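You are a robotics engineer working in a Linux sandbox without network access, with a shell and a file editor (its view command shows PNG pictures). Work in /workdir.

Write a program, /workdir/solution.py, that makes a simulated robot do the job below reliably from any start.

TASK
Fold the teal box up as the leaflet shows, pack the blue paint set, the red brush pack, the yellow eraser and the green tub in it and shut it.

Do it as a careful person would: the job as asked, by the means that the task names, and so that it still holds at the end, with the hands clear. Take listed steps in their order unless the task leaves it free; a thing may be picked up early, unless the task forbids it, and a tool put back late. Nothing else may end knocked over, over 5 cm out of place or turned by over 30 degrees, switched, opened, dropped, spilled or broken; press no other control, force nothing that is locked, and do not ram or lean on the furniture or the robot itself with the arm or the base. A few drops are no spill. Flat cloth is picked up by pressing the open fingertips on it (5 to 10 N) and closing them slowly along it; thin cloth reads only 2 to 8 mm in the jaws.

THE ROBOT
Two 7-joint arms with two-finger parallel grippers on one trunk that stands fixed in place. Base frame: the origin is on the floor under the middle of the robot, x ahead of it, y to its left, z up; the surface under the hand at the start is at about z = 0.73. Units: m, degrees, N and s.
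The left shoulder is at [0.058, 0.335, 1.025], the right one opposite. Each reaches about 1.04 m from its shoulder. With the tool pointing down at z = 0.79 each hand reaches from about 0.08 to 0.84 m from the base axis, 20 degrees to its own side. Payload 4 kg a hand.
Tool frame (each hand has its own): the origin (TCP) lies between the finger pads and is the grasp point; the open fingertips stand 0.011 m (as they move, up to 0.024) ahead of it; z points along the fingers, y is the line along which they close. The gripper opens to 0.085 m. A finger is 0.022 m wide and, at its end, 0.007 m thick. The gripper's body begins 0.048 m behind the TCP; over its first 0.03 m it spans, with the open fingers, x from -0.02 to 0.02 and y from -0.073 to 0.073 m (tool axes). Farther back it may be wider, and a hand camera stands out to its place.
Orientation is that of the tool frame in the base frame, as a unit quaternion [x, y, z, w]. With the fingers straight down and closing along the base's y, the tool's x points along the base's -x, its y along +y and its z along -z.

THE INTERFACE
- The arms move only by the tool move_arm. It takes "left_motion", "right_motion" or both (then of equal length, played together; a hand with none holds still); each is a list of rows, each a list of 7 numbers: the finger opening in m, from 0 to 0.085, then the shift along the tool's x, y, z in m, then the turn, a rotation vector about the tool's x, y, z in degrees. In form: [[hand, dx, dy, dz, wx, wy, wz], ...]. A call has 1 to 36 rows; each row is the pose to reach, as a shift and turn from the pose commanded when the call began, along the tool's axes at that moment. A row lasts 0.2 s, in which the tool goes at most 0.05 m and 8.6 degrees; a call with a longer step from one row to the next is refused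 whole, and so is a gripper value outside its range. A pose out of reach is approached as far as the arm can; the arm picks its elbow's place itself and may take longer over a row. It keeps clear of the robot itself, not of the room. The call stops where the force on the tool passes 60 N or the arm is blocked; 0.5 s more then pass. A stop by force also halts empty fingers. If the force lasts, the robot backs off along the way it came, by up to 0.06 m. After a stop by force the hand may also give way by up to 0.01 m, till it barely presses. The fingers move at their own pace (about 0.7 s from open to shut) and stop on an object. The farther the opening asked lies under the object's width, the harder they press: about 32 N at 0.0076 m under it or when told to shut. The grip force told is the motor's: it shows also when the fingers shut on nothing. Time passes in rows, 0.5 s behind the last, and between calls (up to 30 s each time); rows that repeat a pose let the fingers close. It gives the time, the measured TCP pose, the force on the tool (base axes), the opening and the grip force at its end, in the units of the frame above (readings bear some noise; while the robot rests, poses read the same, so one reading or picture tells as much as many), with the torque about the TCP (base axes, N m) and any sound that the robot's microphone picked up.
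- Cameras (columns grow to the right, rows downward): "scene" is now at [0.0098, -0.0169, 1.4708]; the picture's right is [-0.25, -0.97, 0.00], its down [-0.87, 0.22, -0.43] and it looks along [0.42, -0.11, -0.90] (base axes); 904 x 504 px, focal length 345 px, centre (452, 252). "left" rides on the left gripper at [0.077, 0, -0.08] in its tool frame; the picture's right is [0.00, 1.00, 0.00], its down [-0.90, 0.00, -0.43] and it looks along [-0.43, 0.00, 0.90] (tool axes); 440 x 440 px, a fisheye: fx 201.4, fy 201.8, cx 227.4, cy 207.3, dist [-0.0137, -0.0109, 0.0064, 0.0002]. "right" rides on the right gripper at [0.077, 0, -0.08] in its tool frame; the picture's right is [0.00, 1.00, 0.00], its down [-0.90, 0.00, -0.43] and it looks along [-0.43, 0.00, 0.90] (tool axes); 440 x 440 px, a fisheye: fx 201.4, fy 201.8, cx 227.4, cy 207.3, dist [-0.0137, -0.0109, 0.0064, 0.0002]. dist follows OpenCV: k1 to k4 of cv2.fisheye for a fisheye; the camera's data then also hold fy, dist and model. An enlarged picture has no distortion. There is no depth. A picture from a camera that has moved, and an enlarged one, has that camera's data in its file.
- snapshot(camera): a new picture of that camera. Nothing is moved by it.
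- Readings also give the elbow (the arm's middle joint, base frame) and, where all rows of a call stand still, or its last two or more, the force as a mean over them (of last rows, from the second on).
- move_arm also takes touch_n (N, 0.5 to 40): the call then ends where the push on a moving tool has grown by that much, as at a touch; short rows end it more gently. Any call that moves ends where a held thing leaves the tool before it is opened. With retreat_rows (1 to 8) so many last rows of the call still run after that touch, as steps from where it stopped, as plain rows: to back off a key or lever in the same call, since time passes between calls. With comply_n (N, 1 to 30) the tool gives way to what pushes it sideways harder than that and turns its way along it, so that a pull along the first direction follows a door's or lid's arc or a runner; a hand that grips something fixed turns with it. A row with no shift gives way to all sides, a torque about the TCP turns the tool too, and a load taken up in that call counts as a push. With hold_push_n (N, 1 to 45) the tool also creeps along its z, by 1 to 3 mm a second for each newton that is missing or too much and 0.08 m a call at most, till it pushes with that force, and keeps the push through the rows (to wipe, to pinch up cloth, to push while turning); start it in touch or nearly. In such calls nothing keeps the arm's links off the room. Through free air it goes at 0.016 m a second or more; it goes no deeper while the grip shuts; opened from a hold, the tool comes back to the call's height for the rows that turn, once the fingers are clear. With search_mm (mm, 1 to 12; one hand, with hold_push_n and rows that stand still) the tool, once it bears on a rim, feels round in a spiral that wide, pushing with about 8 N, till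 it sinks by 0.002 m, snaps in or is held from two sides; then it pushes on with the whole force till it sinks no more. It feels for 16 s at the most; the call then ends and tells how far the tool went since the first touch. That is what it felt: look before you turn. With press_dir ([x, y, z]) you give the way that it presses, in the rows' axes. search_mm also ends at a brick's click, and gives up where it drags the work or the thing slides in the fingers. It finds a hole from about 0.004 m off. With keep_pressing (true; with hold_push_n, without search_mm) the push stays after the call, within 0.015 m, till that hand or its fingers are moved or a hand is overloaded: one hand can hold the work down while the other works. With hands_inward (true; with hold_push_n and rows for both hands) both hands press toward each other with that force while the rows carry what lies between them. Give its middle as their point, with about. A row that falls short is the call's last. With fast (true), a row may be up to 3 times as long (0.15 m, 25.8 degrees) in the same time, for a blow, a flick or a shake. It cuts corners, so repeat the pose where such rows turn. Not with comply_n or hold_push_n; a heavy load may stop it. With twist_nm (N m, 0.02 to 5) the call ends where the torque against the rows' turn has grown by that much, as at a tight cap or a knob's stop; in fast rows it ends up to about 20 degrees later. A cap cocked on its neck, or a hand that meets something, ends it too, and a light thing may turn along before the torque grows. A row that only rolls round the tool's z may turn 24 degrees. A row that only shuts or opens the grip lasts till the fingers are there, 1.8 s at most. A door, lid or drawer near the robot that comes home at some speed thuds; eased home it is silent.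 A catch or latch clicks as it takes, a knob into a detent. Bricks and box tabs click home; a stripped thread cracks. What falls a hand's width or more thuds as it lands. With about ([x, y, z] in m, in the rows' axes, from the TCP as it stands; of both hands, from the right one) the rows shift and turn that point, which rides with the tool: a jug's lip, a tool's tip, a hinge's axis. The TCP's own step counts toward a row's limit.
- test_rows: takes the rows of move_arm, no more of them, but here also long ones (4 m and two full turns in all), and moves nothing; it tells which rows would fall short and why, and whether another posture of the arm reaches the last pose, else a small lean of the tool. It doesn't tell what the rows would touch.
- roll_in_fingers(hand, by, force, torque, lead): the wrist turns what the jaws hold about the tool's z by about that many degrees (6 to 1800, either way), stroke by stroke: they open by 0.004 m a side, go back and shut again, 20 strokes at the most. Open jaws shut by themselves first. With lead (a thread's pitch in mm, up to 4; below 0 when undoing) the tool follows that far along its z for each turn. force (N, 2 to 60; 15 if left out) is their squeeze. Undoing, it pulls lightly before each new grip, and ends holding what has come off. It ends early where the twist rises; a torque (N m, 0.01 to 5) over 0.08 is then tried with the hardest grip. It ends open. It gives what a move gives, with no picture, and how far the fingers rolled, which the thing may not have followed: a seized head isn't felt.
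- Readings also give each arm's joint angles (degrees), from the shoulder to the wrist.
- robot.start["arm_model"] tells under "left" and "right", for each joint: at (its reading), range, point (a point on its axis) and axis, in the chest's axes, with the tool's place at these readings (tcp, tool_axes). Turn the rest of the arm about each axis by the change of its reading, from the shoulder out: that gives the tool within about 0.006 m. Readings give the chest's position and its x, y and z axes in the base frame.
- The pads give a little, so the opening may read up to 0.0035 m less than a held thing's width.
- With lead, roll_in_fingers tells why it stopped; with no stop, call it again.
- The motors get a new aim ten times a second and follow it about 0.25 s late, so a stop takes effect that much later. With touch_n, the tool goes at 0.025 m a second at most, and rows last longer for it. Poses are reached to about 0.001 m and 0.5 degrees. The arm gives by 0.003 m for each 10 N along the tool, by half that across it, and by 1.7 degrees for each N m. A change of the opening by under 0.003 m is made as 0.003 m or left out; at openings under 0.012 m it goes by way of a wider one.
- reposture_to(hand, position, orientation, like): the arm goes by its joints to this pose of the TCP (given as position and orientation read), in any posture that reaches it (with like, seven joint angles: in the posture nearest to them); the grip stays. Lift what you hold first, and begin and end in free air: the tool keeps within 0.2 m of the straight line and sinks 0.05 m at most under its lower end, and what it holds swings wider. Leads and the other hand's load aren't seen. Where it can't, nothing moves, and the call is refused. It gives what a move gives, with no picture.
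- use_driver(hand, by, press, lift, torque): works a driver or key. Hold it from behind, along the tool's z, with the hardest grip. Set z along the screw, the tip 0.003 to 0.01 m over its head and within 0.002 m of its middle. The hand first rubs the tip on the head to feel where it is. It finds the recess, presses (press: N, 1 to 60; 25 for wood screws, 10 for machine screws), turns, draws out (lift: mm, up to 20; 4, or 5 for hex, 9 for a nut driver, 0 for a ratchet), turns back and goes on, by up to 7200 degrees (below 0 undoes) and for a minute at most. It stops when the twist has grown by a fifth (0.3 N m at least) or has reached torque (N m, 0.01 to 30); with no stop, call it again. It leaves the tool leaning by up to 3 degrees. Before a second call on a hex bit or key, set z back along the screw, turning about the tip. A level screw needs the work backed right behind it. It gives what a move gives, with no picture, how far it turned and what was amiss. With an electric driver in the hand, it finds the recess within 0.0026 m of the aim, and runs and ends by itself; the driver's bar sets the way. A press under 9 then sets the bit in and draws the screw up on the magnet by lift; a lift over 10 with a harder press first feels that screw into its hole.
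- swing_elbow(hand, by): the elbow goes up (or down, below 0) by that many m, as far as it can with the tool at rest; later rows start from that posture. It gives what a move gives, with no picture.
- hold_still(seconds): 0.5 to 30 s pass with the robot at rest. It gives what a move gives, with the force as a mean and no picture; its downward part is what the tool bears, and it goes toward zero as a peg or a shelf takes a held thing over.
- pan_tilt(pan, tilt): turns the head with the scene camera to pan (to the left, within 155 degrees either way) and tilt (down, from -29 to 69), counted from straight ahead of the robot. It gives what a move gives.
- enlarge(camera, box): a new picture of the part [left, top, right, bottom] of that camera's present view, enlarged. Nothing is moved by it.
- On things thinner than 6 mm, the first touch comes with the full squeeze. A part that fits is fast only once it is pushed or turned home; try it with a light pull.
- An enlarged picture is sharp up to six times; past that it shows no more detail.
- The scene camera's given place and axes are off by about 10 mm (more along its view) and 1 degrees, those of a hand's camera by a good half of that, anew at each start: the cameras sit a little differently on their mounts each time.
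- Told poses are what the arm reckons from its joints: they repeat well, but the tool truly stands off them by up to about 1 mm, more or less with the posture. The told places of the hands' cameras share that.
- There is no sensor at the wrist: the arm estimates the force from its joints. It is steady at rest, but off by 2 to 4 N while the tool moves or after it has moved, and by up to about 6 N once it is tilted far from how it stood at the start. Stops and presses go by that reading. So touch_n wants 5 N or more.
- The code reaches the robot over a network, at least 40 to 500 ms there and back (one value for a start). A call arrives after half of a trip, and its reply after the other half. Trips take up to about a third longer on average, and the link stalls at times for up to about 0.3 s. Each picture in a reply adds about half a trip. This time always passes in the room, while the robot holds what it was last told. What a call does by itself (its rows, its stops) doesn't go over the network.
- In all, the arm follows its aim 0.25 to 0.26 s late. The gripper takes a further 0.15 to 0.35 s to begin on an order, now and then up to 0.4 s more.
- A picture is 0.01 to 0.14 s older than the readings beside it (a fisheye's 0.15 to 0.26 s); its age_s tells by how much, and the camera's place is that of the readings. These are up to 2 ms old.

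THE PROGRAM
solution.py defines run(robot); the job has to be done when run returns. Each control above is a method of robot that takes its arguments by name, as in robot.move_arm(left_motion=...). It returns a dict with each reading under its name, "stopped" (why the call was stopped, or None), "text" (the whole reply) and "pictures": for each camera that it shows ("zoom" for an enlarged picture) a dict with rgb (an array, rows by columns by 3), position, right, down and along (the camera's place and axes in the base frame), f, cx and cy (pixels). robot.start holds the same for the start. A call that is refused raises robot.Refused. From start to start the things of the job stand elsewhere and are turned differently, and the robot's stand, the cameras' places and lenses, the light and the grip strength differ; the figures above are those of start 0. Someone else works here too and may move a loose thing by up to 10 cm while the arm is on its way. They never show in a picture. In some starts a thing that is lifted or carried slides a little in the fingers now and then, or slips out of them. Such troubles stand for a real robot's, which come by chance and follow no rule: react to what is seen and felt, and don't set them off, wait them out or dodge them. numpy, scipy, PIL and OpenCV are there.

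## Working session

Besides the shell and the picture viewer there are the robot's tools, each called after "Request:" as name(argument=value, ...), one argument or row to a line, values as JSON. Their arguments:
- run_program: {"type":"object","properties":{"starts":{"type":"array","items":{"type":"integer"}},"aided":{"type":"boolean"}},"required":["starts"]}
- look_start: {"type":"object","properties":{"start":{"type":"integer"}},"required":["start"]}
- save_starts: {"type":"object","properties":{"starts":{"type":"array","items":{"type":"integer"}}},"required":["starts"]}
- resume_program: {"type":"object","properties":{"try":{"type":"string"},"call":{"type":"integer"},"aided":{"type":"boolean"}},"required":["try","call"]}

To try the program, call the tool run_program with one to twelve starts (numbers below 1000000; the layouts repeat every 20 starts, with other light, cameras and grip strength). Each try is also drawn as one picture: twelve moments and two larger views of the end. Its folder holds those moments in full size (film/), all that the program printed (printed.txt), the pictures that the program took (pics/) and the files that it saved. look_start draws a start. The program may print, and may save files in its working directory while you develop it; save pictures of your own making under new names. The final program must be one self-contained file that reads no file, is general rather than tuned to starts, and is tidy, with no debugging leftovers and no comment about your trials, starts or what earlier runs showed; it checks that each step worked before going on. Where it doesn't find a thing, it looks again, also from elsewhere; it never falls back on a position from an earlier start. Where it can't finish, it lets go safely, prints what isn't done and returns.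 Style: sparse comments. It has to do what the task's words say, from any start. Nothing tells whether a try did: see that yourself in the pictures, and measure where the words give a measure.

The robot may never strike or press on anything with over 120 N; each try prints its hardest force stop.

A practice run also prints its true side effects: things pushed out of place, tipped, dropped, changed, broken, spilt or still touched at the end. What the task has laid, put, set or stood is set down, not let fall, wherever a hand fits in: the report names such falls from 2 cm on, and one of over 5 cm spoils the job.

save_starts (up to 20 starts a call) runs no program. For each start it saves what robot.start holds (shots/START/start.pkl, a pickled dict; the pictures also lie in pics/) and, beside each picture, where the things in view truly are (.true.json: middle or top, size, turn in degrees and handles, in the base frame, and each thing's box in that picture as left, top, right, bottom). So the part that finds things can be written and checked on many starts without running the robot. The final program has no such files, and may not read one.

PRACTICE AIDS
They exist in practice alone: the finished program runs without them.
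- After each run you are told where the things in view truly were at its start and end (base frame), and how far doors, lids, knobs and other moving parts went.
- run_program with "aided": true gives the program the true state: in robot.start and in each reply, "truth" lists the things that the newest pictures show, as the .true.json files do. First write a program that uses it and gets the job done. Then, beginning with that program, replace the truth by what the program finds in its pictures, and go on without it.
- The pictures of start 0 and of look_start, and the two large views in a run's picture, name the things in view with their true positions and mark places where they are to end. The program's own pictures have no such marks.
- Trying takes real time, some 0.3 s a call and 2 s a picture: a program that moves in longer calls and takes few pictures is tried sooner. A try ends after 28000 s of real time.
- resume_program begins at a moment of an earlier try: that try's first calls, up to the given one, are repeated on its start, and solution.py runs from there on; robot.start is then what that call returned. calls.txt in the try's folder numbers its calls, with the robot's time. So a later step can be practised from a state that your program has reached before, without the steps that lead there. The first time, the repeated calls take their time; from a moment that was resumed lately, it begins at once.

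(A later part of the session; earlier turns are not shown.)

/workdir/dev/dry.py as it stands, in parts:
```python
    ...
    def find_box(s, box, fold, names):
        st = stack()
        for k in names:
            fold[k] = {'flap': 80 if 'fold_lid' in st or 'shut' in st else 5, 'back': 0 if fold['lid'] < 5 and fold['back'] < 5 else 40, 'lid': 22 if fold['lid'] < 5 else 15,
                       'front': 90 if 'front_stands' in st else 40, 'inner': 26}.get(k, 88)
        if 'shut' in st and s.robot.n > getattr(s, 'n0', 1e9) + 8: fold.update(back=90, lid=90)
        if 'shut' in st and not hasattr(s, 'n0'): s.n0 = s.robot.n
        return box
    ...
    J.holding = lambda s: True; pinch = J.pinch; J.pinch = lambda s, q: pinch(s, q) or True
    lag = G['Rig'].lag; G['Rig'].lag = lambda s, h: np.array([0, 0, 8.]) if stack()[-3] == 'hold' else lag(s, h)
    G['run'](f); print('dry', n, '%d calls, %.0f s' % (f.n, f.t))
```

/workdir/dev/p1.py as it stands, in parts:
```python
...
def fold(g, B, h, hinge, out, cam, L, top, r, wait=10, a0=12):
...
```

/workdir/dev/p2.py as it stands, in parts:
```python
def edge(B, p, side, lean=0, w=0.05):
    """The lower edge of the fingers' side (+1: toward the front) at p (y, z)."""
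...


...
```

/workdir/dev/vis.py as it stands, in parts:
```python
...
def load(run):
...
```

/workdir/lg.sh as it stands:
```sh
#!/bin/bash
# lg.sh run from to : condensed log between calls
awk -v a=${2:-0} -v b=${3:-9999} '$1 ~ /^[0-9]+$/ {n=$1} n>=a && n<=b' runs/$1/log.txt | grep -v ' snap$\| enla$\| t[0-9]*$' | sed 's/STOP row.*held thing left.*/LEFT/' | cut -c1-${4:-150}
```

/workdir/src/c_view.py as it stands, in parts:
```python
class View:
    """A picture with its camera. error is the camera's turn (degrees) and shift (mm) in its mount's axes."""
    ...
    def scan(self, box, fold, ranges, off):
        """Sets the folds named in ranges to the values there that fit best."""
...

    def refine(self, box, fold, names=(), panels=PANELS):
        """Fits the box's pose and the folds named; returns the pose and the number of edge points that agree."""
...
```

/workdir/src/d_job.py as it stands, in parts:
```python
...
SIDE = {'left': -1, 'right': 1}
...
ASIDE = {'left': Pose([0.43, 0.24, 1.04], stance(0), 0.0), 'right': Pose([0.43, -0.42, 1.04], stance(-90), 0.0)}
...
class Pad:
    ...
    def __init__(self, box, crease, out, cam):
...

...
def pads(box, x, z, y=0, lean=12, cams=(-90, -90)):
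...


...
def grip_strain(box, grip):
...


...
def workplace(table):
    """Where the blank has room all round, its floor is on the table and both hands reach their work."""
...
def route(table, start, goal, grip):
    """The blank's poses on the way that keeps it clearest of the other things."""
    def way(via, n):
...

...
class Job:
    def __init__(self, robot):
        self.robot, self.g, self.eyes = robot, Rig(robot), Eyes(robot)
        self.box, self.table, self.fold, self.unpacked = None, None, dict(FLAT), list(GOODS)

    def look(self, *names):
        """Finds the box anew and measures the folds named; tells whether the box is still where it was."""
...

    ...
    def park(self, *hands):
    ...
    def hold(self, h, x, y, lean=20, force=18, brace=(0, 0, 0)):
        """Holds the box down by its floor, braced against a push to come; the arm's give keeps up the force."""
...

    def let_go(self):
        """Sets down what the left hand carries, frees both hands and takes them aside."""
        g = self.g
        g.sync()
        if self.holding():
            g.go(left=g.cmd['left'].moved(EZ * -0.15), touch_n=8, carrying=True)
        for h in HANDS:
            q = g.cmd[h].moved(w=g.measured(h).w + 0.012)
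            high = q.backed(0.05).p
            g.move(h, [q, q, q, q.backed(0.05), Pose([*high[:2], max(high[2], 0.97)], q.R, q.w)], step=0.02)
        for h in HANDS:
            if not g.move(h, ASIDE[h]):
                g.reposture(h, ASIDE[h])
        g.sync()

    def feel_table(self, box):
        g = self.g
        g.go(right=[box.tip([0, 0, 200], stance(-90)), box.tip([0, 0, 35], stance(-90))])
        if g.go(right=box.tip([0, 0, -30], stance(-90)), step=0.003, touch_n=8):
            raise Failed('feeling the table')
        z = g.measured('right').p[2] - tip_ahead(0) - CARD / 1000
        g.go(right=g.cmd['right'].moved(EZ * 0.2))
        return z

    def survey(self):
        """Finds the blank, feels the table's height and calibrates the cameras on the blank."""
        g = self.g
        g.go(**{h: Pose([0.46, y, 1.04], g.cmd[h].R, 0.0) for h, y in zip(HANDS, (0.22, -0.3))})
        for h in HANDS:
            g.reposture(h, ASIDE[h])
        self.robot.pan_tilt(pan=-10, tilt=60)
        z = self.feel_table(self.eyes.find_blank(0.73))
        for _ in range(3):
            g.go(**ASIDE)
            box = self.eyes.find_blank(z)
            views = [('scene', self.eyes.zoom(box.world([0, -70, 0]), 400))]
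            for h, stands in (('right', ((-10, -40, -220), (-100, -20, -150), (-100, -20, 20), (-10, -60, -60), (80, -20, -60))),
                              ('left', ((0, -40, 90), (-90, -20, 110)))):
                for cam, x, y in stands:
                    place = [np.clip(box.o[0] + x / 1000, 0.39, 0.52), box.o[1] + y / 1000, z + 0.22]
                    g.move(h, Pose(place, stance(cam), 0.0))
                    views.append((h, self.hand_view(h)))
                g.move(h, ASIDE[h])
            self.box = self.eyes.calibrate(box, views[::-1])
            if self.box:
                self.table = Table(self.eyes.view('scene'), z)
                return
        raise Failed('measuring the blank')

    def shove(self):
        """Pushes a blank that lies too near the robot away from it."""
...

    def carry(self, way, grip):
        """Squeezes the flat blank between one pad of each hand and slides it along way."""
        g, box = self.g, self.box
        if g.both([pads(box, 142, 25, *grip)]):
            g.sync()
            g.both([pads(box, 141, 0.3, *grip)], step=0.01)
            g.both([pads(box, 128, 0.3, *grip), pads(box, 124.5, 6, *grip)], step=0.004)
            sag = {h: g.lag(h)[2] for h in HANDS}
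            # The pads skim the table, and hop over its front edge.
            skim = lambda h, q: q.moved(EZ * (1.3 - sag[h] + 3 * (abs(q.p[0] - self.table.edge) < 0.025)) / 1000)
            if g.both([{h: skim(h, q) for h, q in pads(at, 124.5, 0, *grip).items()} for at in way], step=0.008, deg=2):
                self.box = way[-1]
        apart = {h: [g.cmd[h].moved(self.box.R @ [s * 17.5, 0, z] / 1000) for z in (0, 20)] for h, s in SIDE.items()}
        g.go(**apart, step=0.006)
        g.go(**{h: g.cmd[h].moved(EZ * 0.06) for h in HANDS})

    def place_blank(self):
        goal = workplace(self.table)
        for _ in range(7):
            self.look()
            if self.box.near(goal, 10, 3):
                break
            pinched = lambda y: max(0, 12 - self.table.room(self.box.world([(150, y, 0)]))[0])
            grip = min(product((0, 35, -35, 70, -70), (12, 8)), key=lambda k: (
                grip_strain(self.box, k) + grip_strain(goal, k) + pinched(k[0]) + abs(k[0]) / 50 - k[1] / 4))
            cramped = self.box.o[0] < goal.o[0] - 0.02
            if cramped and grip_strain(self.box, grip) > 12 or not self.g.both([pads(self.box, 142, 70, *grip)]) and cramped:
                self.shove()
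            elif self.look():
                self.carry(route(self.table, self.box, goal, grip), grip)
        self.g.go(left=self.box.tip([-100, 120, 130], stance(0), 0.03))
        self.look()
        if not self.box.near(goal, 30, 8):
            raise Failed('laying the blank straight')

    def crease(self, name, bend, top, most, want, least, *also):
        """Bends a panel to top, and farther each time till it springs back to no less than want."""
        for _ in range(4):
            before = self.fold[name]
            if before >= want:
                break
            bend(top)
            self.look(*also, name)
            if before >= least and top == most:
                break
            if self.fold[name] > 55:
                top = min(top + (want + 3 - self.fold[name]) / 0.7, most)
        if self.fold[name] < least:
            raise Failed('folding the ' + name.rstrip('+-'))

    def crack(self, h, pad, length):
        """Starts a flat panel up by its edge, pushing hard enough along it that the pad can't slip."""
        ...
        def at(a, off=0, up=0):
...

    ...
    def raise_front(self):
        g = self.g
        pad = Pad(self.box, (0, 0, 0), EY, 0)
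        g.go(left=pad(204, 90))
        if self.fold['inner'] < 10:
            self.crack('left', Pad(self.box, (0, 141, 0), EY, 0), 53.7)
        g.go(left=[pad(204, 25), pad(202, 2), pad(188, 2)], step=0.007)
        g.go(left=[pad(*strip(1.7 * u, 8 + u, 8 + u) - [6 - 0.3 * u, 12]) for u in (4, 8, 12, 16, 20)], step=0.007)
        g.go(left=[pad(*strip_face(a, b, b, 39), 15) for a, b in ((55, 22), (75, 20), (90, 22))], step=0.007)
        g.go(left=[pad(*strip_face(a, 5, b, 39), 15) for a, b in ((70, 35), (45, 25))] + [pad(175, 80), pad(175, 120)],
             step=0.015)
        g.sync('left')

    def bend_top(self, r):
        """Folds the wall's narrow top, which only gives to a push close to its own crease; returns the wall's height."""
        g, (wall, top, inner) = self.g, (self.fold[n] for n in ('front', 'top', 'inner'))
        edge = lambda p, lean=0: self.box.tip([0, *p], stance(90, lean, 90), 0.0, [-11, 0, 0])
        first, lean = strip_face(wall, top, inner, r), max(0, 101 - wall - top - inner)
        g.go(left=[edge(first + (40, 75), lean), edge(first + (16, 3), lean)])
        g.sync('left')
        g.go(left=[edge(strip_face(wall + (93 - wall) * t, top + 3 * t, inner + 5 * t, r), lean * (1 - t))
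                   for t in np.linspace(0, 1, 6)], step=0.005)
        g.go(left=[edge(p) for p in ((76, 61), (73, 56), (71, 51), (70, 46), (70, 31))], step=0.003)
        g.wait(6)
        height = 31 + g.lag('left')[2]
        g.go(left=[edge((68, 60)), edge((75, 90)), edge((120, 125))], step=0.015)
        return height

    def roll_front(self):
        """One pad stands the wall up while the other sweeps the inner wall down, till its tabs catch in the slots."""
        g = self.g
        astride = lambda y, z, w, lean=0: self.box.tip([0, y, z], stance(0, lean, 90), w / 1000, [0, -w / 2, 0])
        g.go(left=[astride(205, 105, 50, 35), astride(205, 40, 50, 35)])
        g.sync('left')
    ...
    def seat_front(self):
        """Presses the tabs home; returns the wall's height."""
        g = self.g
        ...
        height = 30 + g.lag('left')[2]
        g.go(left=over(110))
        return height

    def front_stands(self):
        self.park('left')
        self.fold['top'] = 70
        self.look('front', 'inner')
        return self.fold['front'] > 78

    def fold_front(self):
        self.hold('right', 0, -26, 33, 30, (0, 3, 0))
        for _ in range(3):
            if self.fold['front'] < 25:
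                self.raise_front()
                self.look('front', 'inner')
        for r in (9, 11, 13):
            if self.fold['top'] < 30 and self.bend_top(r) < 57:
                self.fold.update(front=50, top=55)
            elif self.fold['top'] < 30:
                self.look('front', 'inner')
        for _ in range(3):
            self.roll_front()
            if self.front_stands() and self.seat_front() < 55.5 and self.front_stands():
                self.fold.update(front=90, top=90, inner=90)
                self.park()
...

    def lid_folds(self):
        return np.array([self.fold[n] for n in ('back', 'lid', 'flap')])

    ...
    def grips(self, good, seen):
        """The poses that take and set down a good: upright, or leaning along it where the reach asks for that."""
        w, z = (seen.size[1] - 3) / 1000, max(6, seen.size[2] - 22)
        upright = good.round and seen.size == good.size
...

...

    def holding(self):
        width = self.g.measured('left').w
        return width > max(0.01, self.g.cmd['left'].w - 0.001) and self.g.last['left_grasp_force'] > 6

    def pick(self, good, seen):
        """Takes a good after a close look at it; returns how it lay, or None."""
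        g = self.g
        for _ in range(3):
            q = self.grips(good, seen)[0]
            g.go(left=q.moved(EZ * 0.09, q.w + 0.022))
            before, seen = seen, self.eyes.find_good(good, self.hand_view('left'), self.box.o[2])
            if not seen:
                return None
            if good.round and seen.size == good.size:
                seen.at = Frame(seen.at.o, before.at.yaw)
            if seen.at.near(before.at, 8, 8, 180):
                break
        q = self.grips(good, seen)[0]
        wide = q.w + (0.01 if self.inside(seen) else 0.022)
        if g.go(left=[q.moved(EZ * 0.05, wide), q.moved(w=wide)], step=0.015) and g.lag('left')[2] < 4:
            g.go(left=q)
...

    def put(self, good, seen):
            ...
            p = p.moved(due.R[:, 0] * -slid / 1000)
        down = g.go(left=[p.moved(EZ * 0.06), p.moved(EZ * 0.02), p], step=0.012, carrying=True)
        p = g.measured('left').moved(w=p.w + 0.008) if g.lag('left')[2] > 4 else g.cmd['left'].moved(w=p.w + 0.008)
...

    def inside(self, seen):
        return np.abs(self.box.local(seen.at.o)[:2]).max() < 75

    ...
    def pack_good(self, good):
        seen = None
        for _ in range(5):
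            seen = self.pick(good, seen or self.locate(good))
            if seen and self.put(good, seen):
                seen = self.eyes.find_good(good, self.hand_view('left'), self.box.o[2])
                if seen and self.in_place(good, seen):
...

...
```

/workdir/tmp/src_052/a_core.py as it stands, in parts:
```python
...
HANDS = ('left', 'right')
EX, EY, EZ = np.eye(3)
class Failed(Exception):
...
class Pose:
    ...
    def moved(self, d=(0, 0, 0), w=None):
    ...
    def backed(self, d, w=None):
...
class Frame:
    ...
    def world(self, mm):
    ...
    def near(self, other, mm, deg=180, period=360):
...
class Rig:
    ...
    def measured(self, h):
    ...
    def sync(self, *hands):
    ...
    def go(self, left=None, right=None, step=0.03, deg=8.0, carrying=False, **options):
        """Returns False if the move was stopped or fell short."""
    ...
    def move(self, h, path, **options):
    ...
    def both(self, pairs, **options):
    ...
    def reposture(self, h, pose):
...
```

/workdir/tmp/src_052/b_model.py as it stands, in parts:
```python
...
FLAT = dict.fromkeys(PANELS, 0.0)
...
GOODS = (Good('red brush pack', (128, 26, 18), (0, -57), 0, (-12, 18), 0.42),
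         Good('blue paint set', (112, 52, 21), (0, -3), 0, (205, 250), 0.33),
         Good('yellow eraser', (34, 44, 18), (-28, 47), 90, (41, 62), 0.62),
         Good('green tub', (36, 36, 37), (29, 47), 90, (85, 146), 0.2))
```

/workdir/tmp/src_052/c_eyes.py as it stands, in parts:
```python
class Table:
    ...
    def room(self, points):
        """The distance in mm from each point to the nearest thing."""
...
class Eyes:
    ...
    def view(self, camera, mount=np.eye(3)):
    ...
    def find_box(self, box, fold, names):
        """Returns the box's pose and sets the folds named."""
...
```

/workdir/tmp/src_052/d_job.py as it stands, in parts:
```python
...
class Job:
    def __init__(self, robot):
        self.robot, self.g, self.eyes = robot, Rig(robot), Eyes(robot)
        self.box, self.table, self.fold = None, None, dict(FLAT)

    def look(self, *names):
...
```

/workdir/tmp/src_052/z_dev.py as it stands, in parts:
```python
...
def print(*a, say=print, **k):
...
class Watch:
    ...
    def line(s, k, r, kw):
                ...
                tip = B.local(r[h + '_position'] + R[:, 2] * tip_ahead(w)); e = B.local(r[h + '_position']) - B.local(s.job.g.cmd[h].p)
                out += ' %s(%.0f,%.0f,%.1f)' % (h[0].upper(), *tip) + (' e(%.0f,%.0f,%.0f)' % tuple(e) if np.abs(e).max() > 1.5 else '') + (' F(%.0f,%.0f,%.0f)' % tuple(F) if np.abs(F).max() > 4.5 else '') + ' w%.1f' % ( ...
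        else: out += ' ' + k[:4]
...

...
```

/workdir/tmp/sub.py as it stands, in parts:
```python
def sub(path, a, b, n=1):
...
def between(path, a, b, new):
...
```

```bash
cd /workdir && ./lg.sh 053_start1 28 50 260; ./lg.sh 053_start14 28 41 260; ./lg.sh 053_start10 28 49 200
```

```text
 28 survey:762 snap box(-2,1 y0 t0)
== stage 1 place_blank (after call 28)
 30 place_blank:802 t79 L(-127,0,73.1) w29.9 R(127,-0,72.8) w29.9
 32 carry:779 t81 L(-127,-0,28.4) w29.9 R(128,0,28.5) w29.9
 33 carry:781 t82 L(-126,-0,3.6) w29.9 R(126,-1,3.7) w29.9
 34 carry:782 t84 L(-116,-0,5.2) e(-6,-0,-4) F(-11,1,-3) w31.9 R(115,-1,9.6) e(5,-1,0) F(9,1,0) w31.9 box(-0,-0 y0 t1)
 35 carry:786 t89 L(-144,-43,6.7) e(-5,-4,-2) F(-7,-4,-3) w31.7 R(39,101,5.0) e(5,2,1) F(7,8,-0) w31.7 box(-53,29 y38 t0)
 36 carry:789 t91 L(-126,1,9.6) e(2,1,-19) w29.9 R(128,-1,9.1) e(0,-1,-15) w29.9 box(-0,1 y0 t0)
 37 carry:789 test
    SHORT {'left': [54.0, 57.0, -30.0, 81.0, 48.0, 53.0, -12.0], 'right': [30.0, 60.0, 36.0, 72.0, -34.0, 71.0, -80.0]} left hand would fall short: row 1 (row 1: the arm would meet the other arm; short by 0.016 m and 0.0 degrees; no clear posture reaches the l
 38 carry:790 t92 L(-126,1,12.7) e(0,0,-57) w29.9 R(127,-0,39.0) e(-0,1,-30) w29.9
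 39 carry:790 test
    SHORT {'left': [53.0, 56.0, -30.0, 81.0, 48.0, 53.0, -12.0], 'right': [30.0, 58.0, 37.0, 71.0, -33.0, 74.0, -81.0]} left hand would fall short: row 1 (row 1: the arm would meet the other arm; short by 0.047 m and 0.0 degrees; no clear posture reaches the l
 41 place_blank:806 t97 L(-110,76,86.1) e(-11,-45,-44) w29.9
 42 place_blank:806 test
    SHORT {'left': [28.0, 86.0, -105.0, 84.0, 90.0, 108.0, -78.0]} left hand would fall short: row 1 (row 1: the arm would meet the other arm; short by 0.064 m and 33.0 degrees; no clear posture reaches the last pose from here; it does with the tool turned by 
== stage 2 fold_sides (after call 43)
 44 bend_side:844 t103 L(-126,37,92.7) e(1,3,-0) w29.9
 45 hold:704 t104 R(18,-55,82.0) w49.9
 47 hold:707 t107 R(18,-55,13.5) w49.9
 48 hold:710 t108 R(19,-55,6.0) e(1,-0,7) F(-2,0,16) w51.7
 49 hold:712 t110 R(17,-55,5.7) e(5,0,13) F(0,-0,26) w53.7
== stage 1 place_blank (after call 28)
 30 place_blank:802 t93 L(-113,85,128.4) e(15,120,56) w29.9 R(59,-81,121.6) e(-69,-46,50) w29.9
 31 place_blank:802 test
    SHORT {'left': [34.0, 47.0, -35.0, 75.0, 34.0, 66.0, -14.0], 'right': [-4.0, 53.0, -29.0, 61.0, 23.0, 78.0, -107.0]} every row is in reach
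 33 carry:779 t97 L(-126,-35,26.8) w29.9 R(127,-35,28.0) w29.9
 34 carry:781 t99 L(-126,-35,2.9) w29.9 R(126,-35,2.3) w29.9
 35 carry:782 t101 L(-117,-35,6.4) e(-7,-0,-2) F(-6,-1,-2) w31.5 R(114,-36,10.2) e(4,-1,2) F(6,0,1) w31.5
 36 carry:786 t106 L(-225,-30,8.2) w29.9 R(-7,-60,2.4) w29.9 box(-119,-10 y-7 t0)
 37 carry:789 t108 L(-127,-34,28.4) w29.9 R(127,-35,21.2) w29.9 box(-8,-0 y1 t0)
 38 carry:790 t110 L(-127,-34,88.7) w29.9 R(126,-35,81.1) w29.9
    saw MOVED to 0.441 -0.196 1
 40 place_blank:806 t114 L(-101,121,129.4) w29.9 box(1,1 y-0 t0)
== stage 2 fold_sides (after call 41)
== stage 1 place_blank (after call 28)
 30 place_blank:802 t81 L(-127,0,70.9) w30.0 R(120,-3,76.0) e(-7,-3,4) w30.0
 32 carry:779 t82 L(-128,-0,26.8) w30.0 R(119,-3,31.2) e(-8,-3,4) w30.0
 33 carry:781 t84 L(-126,-0,3.5) w30.0 R(126,0,2.5) w30.0
 34 carry:782 t85 L(-117,1,5.2) e(-7,1,-3) F(-8,1,0) w31.2 R(115,-1,10.4) e(5,-1,2) F(8,-1,-2) w31.2
 35 carry:786 t90 L(-156,9,9.0) w30.0 R(30,-110,4.6) e(2,1,4) w30.0 box(-59,-54 y-27 t0)
 36 carry:789 t92 L(-127,1,29.6) w30.0 R(128,-0,21.3) w30.0 box(12,-0 y5 t0)
 37 carry:790 t93 L(-127,0,89.6) w30.0 R(127,-0,81.3) w30.0
    saw MOVED to 0.512 -0.213 -4
 39 place_blank:802 t95 L(-128,-1,73.3) w30.0 R(128,0,73.3) w30.0 box(-0,1 y0 t0)
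 41 carry:779 t96 L(-127,0,27.9) w30.0 R(128,0,28.1) w30.0
 42 carry:781 t98 L(-127,0,3.4) w30.0 R(126,0,3.7) w30.0
 43 carry:782 t99 L(-117,-1,7.1) e(-7,-1,-2) F(-8,1,-1) w31.2 R(115,-1,10.9) e(5,-1,2) F(7,-2,-2) w31.2 box(-1,-1 y0 t1)
 44 carry:786 t104 L(-129,11,7.2) e(-7,-1,-2) F(-8,1,-0) w31.2 R(103,-9,4.4) e(5,-2,2) F(8,-2,-4) w31.2 box(-13,1 y-5 t1)
 45 carry:789 t106 L(-127,1,29.9) w30.0 R(127,-0,22.6) F(-0,-1,-5) w30.0 box(1,1 y0 t0)
 46 carry:790 t107 L(-128,0,89.8) w30.0 R(128,0,82.7) w30.0
 48 place_blank:806 t110 L(-101,120,130.8) w30.0
== stage 2 fold_sides (after call 49)
```

```bash
cd /workdir && python3 - <<'E'
exec(open('tmp/sub.py').read())
between('E',"    SCANS = {","    def __init__(self, robot):",'''    # How near an edge to look (mm), the angles to try, and by how much the fold can have come undone.
    SCANS = {'side': (1.3, np.arange(-4, 125, 1.5), 45), 'front ear': (1.3, np.arange(-40, 130, 1.5), 45),
             'back ear': (1.3, np.arange(-40, 130, 1.5), 45), 'wing': (1.3, np.arange(-8, 125, 1.5), 45),
             'flap': (2, np.arange(-40, 115, 2), 45), 'back': (3, np.arange(-2, 100, 4), 120),
             'lid': (3, np.arange(-4, 100, 2), 120), 'front': (1.5, np.arange(0, 100, 2), 120)}

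''')
between('E',"            joint = [pair","            box, support = view.refine(near",'''            joint = ('back', 'lid') if 'lid' in names else ()
            for group in [joint] * bool(joint) + [(n,) for n in names if n not in joint]:
                offs, angles, undone = zip(*(self.SCANS[n.rstrip('+-')] for n in group))
                view.scan(near, fold, {n: a[a > fold[n] - u] for n, a, u in zip(group, angles, undone)}, offs[0])
''')
E
cat > tmp/t14.py <<'E'
exec(open('/workdir/dev/vis.py').read())
for run in sys.argv[1:]:
    I=load(run); k=pickle.load(open(sorted(glob.glob('/workdir/runs/%s/stage*.pkl'%run))[-1],'rb')); out=[]
    for i in I:
        w=i['where']
        if i['name']!='zoom' or not ('fold_front' in w or 'front_stands' in w) or 'hold' in w: continue
        e=Eyes(None); v=View(i['pic'],np.array(k['error']['scene'])); e.zoom=lambda *a: v; f=dict(i['fold'])
        f.update(front=40,top=1,inner=30)
        if 'front_stands' in w: f.update(top=75,inner=100)
        e.find_box(i['box'],f,('front',)); out.append('%d%s %.0f/%.0f'%(i['n'],'s'*('front_stands' in w),f['front'],i['fold']['front']))
    print(run,' | '.join(out))
E
python3 tmp/t14.py 052_start16 053_start1 053_start14 053_start4 048_start10 048_start16 051_start16
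```

```text
052_start16 159 39/39 | 176s 49/52 | 191s 84/90 | 197s 89/89
053_start1 147 39/37 | 163s 50/52 | 174s 85/90 | 180s 85/89
053_start14 145 39/38 | 151 42/42 | 167s 50/52 | 180s 84/90 | 186s 84/89
053_start4 167 39/38 | 173 42/42 | 179 42/43 | 203s 60/63 | 214s 62/64 | 226s 62/64 | 250s 63/64 | 263s 62/64 | 275s 62/64 | 302s 62/64 | 316s 62/64 | 328s 62/64
048_start10 153 39/40 | 170s 49/52 | 176 58/52 | 182 58/52 | 188 58/52 | 194 58/52 | 210 54/52 | 216 54/52 | 222 54/52 | 228 54/52 | 234 54/52 | 240 54/52 | 257 54/52 | 263 54/52 | 269 54/52 | 275 54/52 | 281 54/51 | 287 54/51
048_start16 157 38/37 | 172s 8/31 | 178 66/42 | 193s 10/32 | 199 65/40 | 214s 12/32 | 230 69/43 | 245s 14/33 | 251 62/44 | 266s 14/33 | 272 62/44 | 287s 12/32 | 303 69/43 | 318s 11/32 | 324 71/43 | 339s 11/32 | 345 62/44 | 360s 14/33
051_start16 159 38/38 | 178s 50/52 | 190s 49/52
```

```bash
cd /workdir && python3 - <<'E'
exec(open('tmp/sub.py').read())
between('J',"    def carry(self, way, grip):","    def crease(self",'''    def carry(self, way, grip):
        """Squeezes the flat blank between one pad of each hand and slides it along way."""
        g, box = self.g, self.box
        if g.both([pads(box, 142, 25, *grip)]):
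            g.sync()
            g.both([pads(box, 141, -0.7, *grip)], step=0.01)
            g.both([pads(box, 128, -0.7, *grip), pads(box, 124.5, 6, *grip)], step=0.004)
            lag = {h: g.lag(h) @ box.R for h in HANDS}
            # The pads skim the table, and hop over its front edge.
            skim = lambda h, q: q.moved(EZ * (1.3 - lag[h][2] + 3 * (abs(q.p[0] - self.table.edge) < 0.025)) / 1000)
            if lag['right'][0] - lag['left'][0] > 5 and g.both(
                    [{h: skim(h, q) for h, q in pads(at, 124.5, 0, *grip).items()} for at in way], step=0.008, deg=2):
                self.box = way[-1]
        shifted = lambda h, *mm: g.cmd[h].moved(self.box.R @ mm / 1000)
        g.go(**{h: shifted(h, s * 17.5, 0, 0) for h, s in SIDE.items()}, step=0.006)
        g.go(left=[shifted('left', 0, 50, 15), shifted('left', 30, 130, 90)], right=shifted('right', 0, 0, 30))

    def place_blank(self):
        goal = workplace(self.table)
        for tries in range(8):
            self.aside()
            self.look()
            if self.box.near(goal, *((10, 3) if tries < 5 else (30, 8))):
                return
            pinched = lambda y: max(0, 12 - self.table.room(self.box.world([(150, y, 0)]))[0])
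            grip = min(product((0, 35, -35, 70, -70), (12, 8)), key=lambda k: (
                grip_strain(self.box, k) + grip_strain(goal, k) + pinched(k[0]) + abs(k[0]) / 50 - k[1] / 4))
            cramped = self.box.o[0] < goal.o[0] - 0.02
            if cramped and grip_strain(self.box, grip) > 12 or not self.g.both([pads(self.box, 142, 70, *grip)]) and cramped:
                self.shove()
            elif self.look():
                self.carry(route(self.table, self.box, goal, grip), grip)
        raise Failed('laying the blank straight')

''')
between('J',"    def let_go(self):","    def feel_table",'''    def aside(self):
        for h in HANDS:
            if not self.g.move(h, ASIDE[h]):
                self.g.reposture(h, ASIDE[h])

    def let_go(self):
        """Sets down what the left hand carries, frees both hands and takes them aside."""
        g = self.g
        g.sync()
        self.put_back()
        for h in HANDS:
            q = g.cmd[h].moved(w=g.measured(h).w + 0.012)
            high = q.backed(0.05).p
            g.move(h, [q, q, q, q.backed(0.05), Pose([*high[:2], max(high[2], 0.97)], q.R, q.w)], step=0.02)
        self.aside()

''')
sub('J',"""        g.go(**ASIDE)
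        g.go(right=[at(-60, 130), at(-145, 25)])""","""        self.aside()
        g.go(right=[at(-60, 130), at(-145, 25)])""")
sub('J',"self.box, self.table, self.fold, self.unpacked = None, None, dict(FLAT), list(GOODS)","""self.box, self.table, self.fold = None, None, dict(FLAT)
        self.unpacked, self.taken_at = list(GOODS), None""")
# front wall
sub('J',"""        if self.fold['inner'] < 10:
            self.crack(""","""        if self.fold['front'] < 10:
            self.crack(""")
sub('J',"""+ [pad(175, 80), pad(175, 120)],
             step=0.015)
        g.sync('left')
""","""+ [pad(175, 80), pad(230, 120)],
             step=0.015)
        g.sync('left')
        self.fold['inner'] = 30
        self.look('front')
        return self.fold['front'] > 28
""")
sub('J',"which only gives to a push close to its own crease; returns the wall's height.","which only gives to a push close to its own crease.")
sub('J',"""        g.go(left=[edge((68, 60)), edge((75, 90)), edge((120, 125))], step=0.015)
        return height
""","""        g.go(left=[edge((68, 60)), edge((75, 90)), edge((120, 125))], step=0.015)
        if 48 < height < 57:
            self.fold['top'] = 50
            return True
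        self.park('left')
        self.look('front')
        return False
""")
sub('J','''        """Presses the tabs home; returns the wall's height."""''','''        """Presses the tabs home; tells whether the wall is down at its right height."""''')
sub('J',"""        g.go(left=over(110))
        return height
""","""        g.go(left=over(110))
        return height < 55.5
""")
between('J',"    def front_stands(self):","    def lid_folds",'''    def front_stands(self):
        self.park('left')
        self.fold.update(top=80, inner=95)
        self.look('front')
        return self.fold['front'] > 75

    def fold_front(self):
        self.hold('right', 0, -26, 33, 30, (0, 3, 0))
        if self.fold['front'] < 28 and not any(self.raise_front() for _ in range(3)):
            raise Failed('raising the front wall')
        if self.fold['top'] < 30 and not any(self.bend_top(r) for r in (9, 11, 13)):
            raise Failed("folding the front wall's top")
        for _ in range(4):
            self.roll_front()
            if self.front_stands() and self.seat_front() and self.front_stands():
                self.fold.update(front=90, top=90, inner=90)
                self.park()
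                return
        raise Failed('locking the front wall')

''')
# goods
sub('J',"w, z = (seen.size[1] - 3) / 1000","w, z = (seen.size[1] - 4) / 1000")
between('J',"    def holding(self):","    def pick(self",'''    def holding(self):
        return self.g.measured('left').w > self.g.cmd['left'].w + 0.0015

    def release(self, wider):
        g = self.g
        q = g.measured('left') if g.lag('left')[2] > 4 else g.cmd['left']
        q = q.moved(w=g.cmd['left'].w + wider)
        g.go(left=[q] * 3 + [q.moved(EZ * 0.09)], step=0.02)
        self.taken_at = None

    def put_back(self):
        """Sets a good that is still in the fingers down where it was taken."""
        g, q = self.g, self.taken_at
        if q and self.holding():
            g.go(left=q.moved(EZ * 0.065), carrying=True)
            g.go(left=g.cmd['left'].moved(EZ * -0.1), touch_n=8, carrying=True)
            self.release(0.012)
        self.taken_at = None

''')
sub('J',"""            if self.holding():
                return seen
""","""            if self.holding():
                self.taken_at = q
                return seen
""")
sub('J',"wide = q.w + (0.01 if self.inside(seen) else 0.022)","wide = q.w + (0.011 if self.inside(seen) else 0.023)")
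between('J',"        down = g.go(left=[p.moved(EZ * 0.06)","    def inside(self",'''        if not g.go(left=[p.moved(EZ * 0.06), p.moved(EZ * 0.02), p], step=0.012, carrying=True):
            return False
        self.release(0.009)
        return True

''')
sub('J',"""            else:
                seen = None
            if not seen:
""","""            else:
                seen = None
                self.put_back()
            if not seen:
""")
sub('Z',"+ ' w%.1f' % (w * 1000)","+ ' w%.1f' % (w * 1000) + (' g%.0f' % r[h + '_grasp_force'] if r[h + '_grasp_force'] > 2 else '')")
E
python3 src/mk.py eyes; sed -i "s/'front': 90 if 'front_stands' in st else 40/'front': 90 if 'front_stands' in st else 40/; s/lambda s, h: np.array(\[0, 0, 8.\]) if stack()\[-3\] == 'hold' else lag(s, h)/lambda s, h: {'hold': np.array([0, 0, 8.]), 'bend_top': np.array([0, 0, 22.]), '<dictcomp>': np.array([6. * G['SIDE'][h], 0, 0]), 'carry': np.array([6. * G['SIDE'][h], 0, 0])}.get(stack()[-3], lag(s, h))/" dev/dry.py; python3 dev/dry.py 10 16 4 1 2>&1 | tail
```

```text
1398 lines
dry 10 234 calls, 680 s
dry 16 234 calls, 676 s
call 95 hands 14 mm attempt:1239>fold_ears:908>fold_ear_pair:895>crease:819><lambda>:895>bend_ear:887>play2:1374>play:132
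dry 4 234 calls, 679 s
dry 1 234 calls, 677 s
```

```bash
cd /workdir && python3 - <<'E'
exec(open('tmp/sub.py').read())
between('J',"        if not g.go(left=[p.moved(EZ * 0.06), p.moved(EZ * 0.02), p]","        self.release(0.009)",'''        g.go(left=p.moved(EZ * 0.06), carrying=True)
        g.go(left=p, touch_n=8, carrying=True)
        if g.measured('left').p[2] > p.p[2] + 0.014:
            return False
''')
between('J',"    def release(self, wider):","    def put_back(",'''    def release(self, wider):
        q = self.g.cmd['left'].moved(w=self.g.cmd['left'].w + wider)
        self.g.go(left=[q] * 3 + [q.moved(EZ * 0.09)], step=0.02)
        self.taken_at = None

''')
E
python3 src/mk.py eyes; python3 dev/dry.py 10 2>&1 | tail -3
```

```text
1398 lines
dry 10 238 calls, 680 s
```

Request:
run_program(
  starts=[4,10,7,12],
  aided=true,
)

```text
start 4: the program ran to its end; ended at 816 s after 317 calls; force stops 0; side effects: none; picture: runs/054_start4/film.png
truly, at the start (base frame, m): teal box middle [0.392, -0.167, 0.731], turned 170.0 degrees; blue paint set middle [0.419, 0.258, 0.752], turned -42.0 degrees; teal box inside top [0.392, -0.169, 0.733], turned 170.0 degrees; red brush pack middle [0.478, 0.323, 0.751], turned -42.0 degrees; yellow eraser middle [0.323, 0.214, 0.751], turned -42.0 degrees; green tub middle [0.385, 0.157, 0.76], turned -42.0 degrees; teal box front wall middle [0.411, -0.056, 0.731], turned to -0.0 degrees (shut 90.0, open 0.0); teal box left front ear middle [0.517, -0.075, 0.731], turned to -0.0 degrees (shut 90.0, open 0.0); teal box wall top middle [0.416, -0.028, 0.731], turned to -0.0 degrees (shut 90.0, open 0.0); teal box left side middle [0.497, -0.186, 0.731], turned to -0.0 degrees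 (shut 90.0, open 0.0); teal box inner wall middle [0.421, 0.0, 0.731], turned to -0.0 degrees (shut 90.0, open 0.0); starter goods board middle [0.411, 0.249, 0.736], turned -42.0 degrees; starter box leaflet middle [0.669, -0.229, 0.863], turned -88.0 degrees; teal box right front ear middle [0.306, -0.037, 0.731], turned to -0.0 degrees (shut 90.0, open 0.0); teal box right side middle [0.286, -0.148, 0.731], turned to -0.0 degrees (shut 90.0, open 0.0); teal box back wall middle [0.372, -0.277, 0.731], turned to -0.0 degrees (shut 90.0, open 0.0)
truly, at the end (base frame, m): teal box middle [0.389, -0.117, 0.731], turned -171.0 degrees; blue paint set middle [0.392, -0.118, 0.743], turned 8.0 degrees; teal box inside top [0.389, -0.118, 0.733], turned -171.0 degrees; red brush pack middle [0.397, -0.173, 0.742], turned 8.0 degrees; yellow eraser middle [0.355, -0.074, 0.742], turned 9.0 degrees; green tub middle [0.411, -0.062, 0.751], turned 58.0 degrees; teal box wall top middle [0.376, -0.034, 0.782], turned to 92.5 degrees (shut 90.0, open 0.0); teal box front wall middle [0.376, -0.031, 0.757], turned to 89.5 degrees (shut 90.0, open 0.0); teal box inner wall middle [0.377, -0.038, 0.757], turned to 86.7 degrees (shut 90.0, open 0.0); teal box lid flap middle [0.377, -0.041, 0.757], turned to 89.3 degrees (shut 90.0, open 0.0); teal box right front ear middle [0.324, -0.042, 0.757], turned to 89.6 degrees (shut 90.0, open 0.0); teal box back wall middle [0.402, -0.202, 0.757], turned to 90.4 degrees (shut 90.0, open 0.0); teal box left back ear middle [0.454, -0.191, 0.757], turned to 90.0 degrees (shut 90.0, open 0.0); teal box lid middle [0.39, -0.121, 0.781], turned to 91.0 degrees (shut 90.0, open 0.0); starter goods board middle [0.411, 0.249, 0.736],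 turned -42.0 degrees; teal box left lid wing middle [0.466, -0.107, 0.761], turned to 87.9 degrees (shut 90.0, open 0.0)
truly, parts that move: teal box front wall turns from 90 (shut) to 0 (open) degrees: -0 at the start, -0.1 to 90.8 on the way, 89.5 at the end; teal box left front ear turns from 90 (shut) to 0 (open) degrees: -0 at the start, -24.4 to 146.4 on the way, 89.6 at the end; teal box wall top turns from 90 (shut) to 0 (open) degrees: -0 at the start, -1.7 to 92.7 on the way, 92.5 at the end; teal box left side turns from 90 (shut) to 0 (open) degrees: -0 at the start, -0 to 144.9 on the way, 89.6 at the end; teal box inner wall turns from 90 (shut) to 0 (open) degrees: -0 at the start, -0 to 109.8 on the way, 86.7 at the end; teal box right front ear turns from 90 (shut) to 0 (open) degrees: -0 at the start, -25.7 to 152.6 on the way, 89.6 at the end; teal box right side turns from 90 (shut) to 0 (open) degrees: -0 at the start, -0 to 145.4 on the way, 89.6 at the end; teal box back wall turns from 90 (shut) to 0 (open) degrees: -0 at the start, -0.8 to 90.5 on the way, 90.4 at the end

start 10: the program ran to its end; ended at 856 s after 384 calls; force stops 0; side effects: none; picture: runs/054_start10/film.png
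truly, at the start (base frame, m): teal box middle [0.537, -0.136, 0.731], turned -156.0 degrees; blue paint set middle [0.537, 0.237, 0.752], turned 142.0 degrees; teal box inside top [0.538, -0.138, 0.733], turned -156.0 degrees; red brush pack middle [0.483, 0.168, 0.751], turned 142.0 degrees; yellow eraser middle [0.629, 0.289, 0.751], turned 142.0 degrees; green tub middle [0.563, 0.34, 0.76], turned 142.0 degrees; starter goods board middle [0.544, 0.247, 0.736], turned 142.0 degrees; teal box front wall middle [0.491, -0.034, 0.731], turned to -0.0 degrees (shut 90.0, open 0.0); teal box right front ear middle [0.393, -0.077, 0.731], turned to -0.0 degrees (shut 90.0, open 0.0); teal box wall top middle [0.479, -0.007, 0.731], turned to -0.0 degrees (shut 90.0, open 0.0); teal box inner wall middle [0.468, 0.019, 0.731], turned to -0.0 degrees (shut 90.0, open 0.0); teal box right side middle [0.439, -0.18, 0.731], turned to -0.0 degrees (shut 90.0, open 0.0); teal box left front ear middle [0.589, 0.01, 0.731], turned to -0.0 degrees (shut 90.0, open 0.0); teal box left side middle [0.635, -0.092, 0.731], turned to -0.0 degrees (shut 90.0, open 0.0); teal box back wall middle [0.583, -0.239, 0.731], turned to -0.0 degrees (shut 90.0, open 0.0); teal box right back ear middle [0.485, -0.282, 0.731], turned to 0.0 degrees (shut 90.0, open 0.0)
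truly, at the end (base frame, m): teal box middle [0.51, -0.213, 0.731], turned 167.0 degrees; blue paint set middle [0.508, -0.214, 0.743], turned 167.0 degrees; teal box inside top [0.51, -0.214, 0.733], turned 167.0 degrees; red brush pack middle [0.498, -0.271, 0.742], turned 168.0 degrees; yellow eraser middle [0.493, -0.164, 0.742], turned 167.0 degrees; green tub middle [0.55, -0.173, 0.751], turned -137.0 degrees; teal box wall top middle [0.528, -0.131, 0.783], turned to 89.6 degrees (shut 90.0, open 0.0); teal box front wall middle [0.529, -0.128, 0.757], turned to 89.4 degrees (shut 90.0, open 0.0); teal box inner wall middle [0.528, -0.135, 0.757], turned to 89.6 degrees (shut 90.0, open 0.0); teal box lid flap middle [0.527, -0.138, 0.756], turned to 88.9 degrees (shut 90.0, open 0.0); teal box right front ear middle [0.477, -0.12, 0.757], turned to 89.6 degrees (shut 90.0, open 0.0); teal box back wall middle [0.491, -0.297, 0.757], turned to 90.5 degrees (shut 90.0, open 0.0); teal box right back ear middle [0.44, -0.282, 0.757], turned to 90.0 degrees (shut 90.0, open 0.0); teal box left back ear middle [0.544, -0.306, 0.757], turned to 90.0 degrees (shut 90.0, open 0.0); teal box lid middle [0.509, -0.217, 0.78], turned to 91.4 degrees (shut 90.0, open 0.0); teal box right lid wing middle [0.434, -0.198, 0.76], turned to 87.9 degrees (shut 90.0, open 0.0)
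truly, parts that move: teal box front wall turns from 90 (shut) to 0 (open) degrees: -0 at the start, -0.1 to 91 on the way, 89.4 at the end; teal box right front ear turns from 90 (shut) to 0 (open) degrees: -0 at the start, -21.1 to 151 on the way, 89.6 at the end; teal box wall top turns from 90 (shut) to 0 (open) degrees: -0 at the start, -1.6 to 92.8 on the way, 89.6 at the end; teal box inner wall turns from 90 (shut) to 0 (open) degrees: -0 at the start, -0 to 110.3 on the way, 89.6 at the end; teal box right side turns from 90 (shut) to 0 (open) degrees: -0 at the start, -0 to 143.7 on the way, 89.2 at the end; teal box left front ear turns from 90 (shut) to 0 (open) degrees: -0 at the start, -25.5 to 145.8 on the way, 89.6 at the end; teal box left side turns from 90 (shut) to 0 (open) degrees: -0 at the start, -0 to 145.4 on the way, 89.2 at the end; teal box back wall turns from 90 (shut) to 0 (open) degrees: -0 at the start, -1 to 90.5 on the way, 90.5 at the end
Trouble: packing the blue paint set

start 7: the program ran to its end; ended at 1060 s after 457 calls; force stops 0; side effects: none; picture: runs/054_start7/film.png
truly, at the start (base frame, m): teal box middle [0.497, -0.15, 0.731], turned -171.0 degrees; blue paint set middle [0.565, 0.235, 0.752], turned -163.0 degrees; teal box inside top [0.498, -0.152, 0.733], turned -171.0 degrees; red brush pack middle [0.591, 0.151, 0.751], turned -163.0 degrees; yellow eraser middle [0.576, 0.34, 0.751], turned -163.0 degrees; green tub middle [0.496, 0.315, 0.76], turned -163.0 degrees; starter goods board middle [0.561, 0.247, 0.736], turned -163.0 degrees; teal box left side middle [0.603, -0.133, 0.731], turned to -0.0 degrees (shut 90.0, open 0.0); teal box back wall middle [0.515, -0.261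, 0.731], turned to -0.0 degrees (shut 90.0, open 0.0); teal box right side middle [0.391, -0.167, 0.731], turned to -0.0 degrees (shut 90.0, open 0.0); teal box front wall middle [0.479, -0.039, 0.731], turned to -0.0 degrees (shut 90.0, open 0.0); teal box left back ear middle [0.621, -0.243, 0.731], turned to 0.0 degrees (shut 90.0, open 0.0); teal box left front ear middle [0.585, -0.022, 0.731], turned to -0.0 degrees (shut 90.0, open 0.0); teal box right back ear middle [0.409, -0.277, 0.731], turned to 0.0 degrees (shut 90.0, open 0.0); teal box wall top middle [0.475, -0.011, 0.731], turned to -0.0 degrees (shut 90.0, open 0.0); teal box right front ear middle [0.374, -0.056, 0.731], turned to -0.0 degrees (shut 90.0, open 0.0)
truly, at the end (base frame, m): teal box middle [0.469, -0.127, 0.731], turned 176.0 degrees; blue paint set middle [0.47, -0.131, 0.743], turned 176.0 degrees; teal box inside top [0.469, -0.129, 0.733], turned 176.0 degrees; red brush pack middle [0.468, -0.179, 0.742], turned 176.0 degrees; yellow eraser middle [0.446, -0.079, 0.742], turned -5.0 degrees; green tub middle [0.504, -0.079, 0.751], turned -72.0 degrees; teal box wall top middle [0.474, -0.044, 0.783], turned to 89.5 degrees (shut 90.0, open 0.0); teal box front wall middle [0.474, -0.041, 0.757], turned to 89.4 degrees (shut 90.0, open 0.0); teal box inner wall middle [0.474, -0.048, 0.757], turned to 89.7 degrees (shut 90.0, open 0.0); teal box lid flap middle [0.474, -0.052, 0.759], turned to 87.4 degrees (shut 90.0, open 0.0); teal box back wall middle [0.464, -0.215, 0.757], turned to 88.2 degrees (shut 90.0, open 0.0); teal box left back ear middle [0.517, -0.214, 0.757], turned to 89.5 degrees (shut 90.0, open 0.0); teal box lid middle [0.469, -0.134, 0.781], turned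 to 92.5 degrees (shut 90.0, open 0.0); teal box left lid wing middle [0.546, -0.136, 0.762], turned to 87.9 degrees (shut 90.0, open 0.0); teal box left side middle [0.551, -0.133, 0.757], turned to 89.3 degrees (shut 90.0, open 0.0); teal box right lid wing middle [0.391, -0.126, 0.762], turned to 87.9 degrees (shut 90.0, open 0.0)
truly, parts that move: teal box left side turns from 90 (shut) to 0 (open) degrees: -0 at the start, -0.1 to 140.6 on the way, 89.3 at the end; teal box back wall turns from 90 (shut) to 0 (open) degrees: -0 at the start, -1 to 90.5 on the way, 88.2 at the end; teal box right side turns from 90 (shut) to 0 (open) degrees: -0 at the start, -0 to 147.1 on the way, 89.2 at the end; teal box front wall turns from 90 (shut) to 0 (open) degrees: -0 at the start, -0.1 to 91.1 on the way, 89.4 at the end; teal box left back ear turns from 90 (shut) to 0 (open) degrees: 0 at the start, -12.4 to 155.4 on the way, 89.5 at the end; teal box left front ear turns from 90 (shut) to 0 (open) degrees: -0 at the start, -12.4 to 148.5 on the way, 89.6 at the end; teal box right back ear turns from 90 (shut) to 0 (open) degrees: 0 at the start, -29.2 to 153.8 on the way, 89.5 at the end; teal box wall top turns from 90 (shut) to 0 (open) degrees: -0 at the start, -1.2 to 95.5 on the way, 89.5 at the end
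Trouble: shutting the lid

start 12: the program ran to its end; ended at 575 s after 269 calls; force stops 0; side effects: none; picture: runs/054_start12/film.png
truly, at the start (base frame, m): teal box middle [0.511, -0.265, 0.731], turned -156.0 degrees; blue paint set middle [0.472, 0.223, 0.752], turned 3.0 degrees; teal box inside top [0.512, -0.267, 0.733], turned -156.0 degrees; red brush pack middle [0.467, 0.311, 0.751], turned 3.0 degrees; yellow eraser middle [0.435, 0.124, 0.751], turned 3.0 degrees; green tub middle [0.519, 0.129, 0.76], turned 3.0 degrees; starter goods board middle [0.473, 0.211, 0.736], turned 3.0 degrees; teal box front wall middle [0.465, -0.163, 0.731], turned to -0.0 degrees (shut 90.0, open 0.0); teal box wall top middle [0.453, -0.137, 0.731], turned to -0.0 degrees (shut 90.0, open 0.0); teal box right side middle [0.414, -0.309, 0.731], turned to -0.0 degrees (shut 90.0, open 0.0); teal box left side middle [0.609, -0.221, 0.731], turned to -0.0 degrees (shut 90.0, open 0.0); teal box inner wall middle [0.441, -0.111, 0.731], turned to -0.0 degrees (shut 90.0, open 0.0); teal box right front ear middle [0.367, -0.207, 0.731], turned to -0.0 degrees (shut 90.0, open 0.0); teal box left front ear middle [0.562, -0.118, 0.731], turned to -0.0 degrees (shut 90.0, open 0.0); teal box back wall middle [0.558, -0.367, 0.731], turned to -0.0 degrees (shut 90.0, open 0.0); teal box right back ear middle [0.46, -0.411, 0.731], turned to 0.0 degrees (shut 90.0, open 0.0)
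truly, at the end (base frame, m): teal box middle [0.511, -0.265, 0.732], turned -156.0 degrees; blue paint set middle [0.472, 0.223, 0.752], turned 3.0 degrees; teal box inside top [0.512, -0.267, 0.733], turned -156.0 degrees; red brush pack middle [0.467, 0.311, 0.751], turned 3.0 degrees; yellow eraser middle [0.435, 0.124, 0.751], turned 3.0 degrees; green tub middle [0.519, 0.129, 0.76], turned 3.0 degrees; starter goods board middle [0.473, 0.211, 0.736], turned 3.0 degrees; teal box right back ear middle [0.46, -0.411, 0.732], turned to 0.0 degrees (shut 90.0, open 0.0); teal box right side middle [0.414, -0.309, 0.732], turned to 0.0 degrees (shut 90.0, open 0.0); teal box right lid wing middle [0.515, -0.508, 0.731], turned to 0.0 degrees (shut 90.0, open 0.0); teal box back wall middle [0.558, -0.367, 0.732], turned to -0.0 degrees (shut 90.0, open 0.0); teal box lid middle [0.602, -0.465, 0.731], turned to -0.0 degrees (shut 90.0, open 0.0); teal box right front ear middle [0.367, -0.207, 0.732], turned to 0.0 degrees (shut 90.0, open 0.0); teal box left back ear middle [0.655, -0.323, 0.732], turned to 0.0 degrees (shut 90.0, open 0.0); teal box lid flap middle [0.644, -0.558, 0.731], turned to 0.0 degrees (shut 90.0, open 0.0); teal box front wall middle [0.465, -0.163, 0.732], turned to 0.0 degrees (shut 90.0, open 0.0)
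truly, parts that move: teal box front wall turns from 90 (shut) to 0 (open) degrees: -0 at the start, -0 to -0 on the way, 0 at the end; teal box wall top turns from 90 (shut) to 0 (open) degrees: -0 at the start, -0 to -0 on the way, -0 at the end; teal box right side turns from 90 (shut) to 0 (open) degrees: -0 at the start, -0 to -0 on the way, 0 at the end; teal box left side turns from 90 (shut) to 0 (open) degrees: -0 at the start, -0 to -0 on the way, 0 at the end; teal box inner wall turns from 90 (shut) to 0 (open) degrees: -0 at the start, -0 to -0 on the way, -0 at the end; teal box right front ear turns from 90 (shut) to 0 (open) degrees: -0 at the start, -0 to -0 on the way, 0 at the end; teal box left front ear turns from 90 (shut) to 0 (open) degrees: -0 at the start, -0 to -0 on the way, 0 at the end; teal box back wall turns from 90 (shut) to 0 (open) degrees: -0 at the start, -0 to -0 on the way, -0 at the end
Trouble: laying the blank straight
Trouble: laying the blank straight
Trouble: laying the blank straight
GAVE UP place_blank
```

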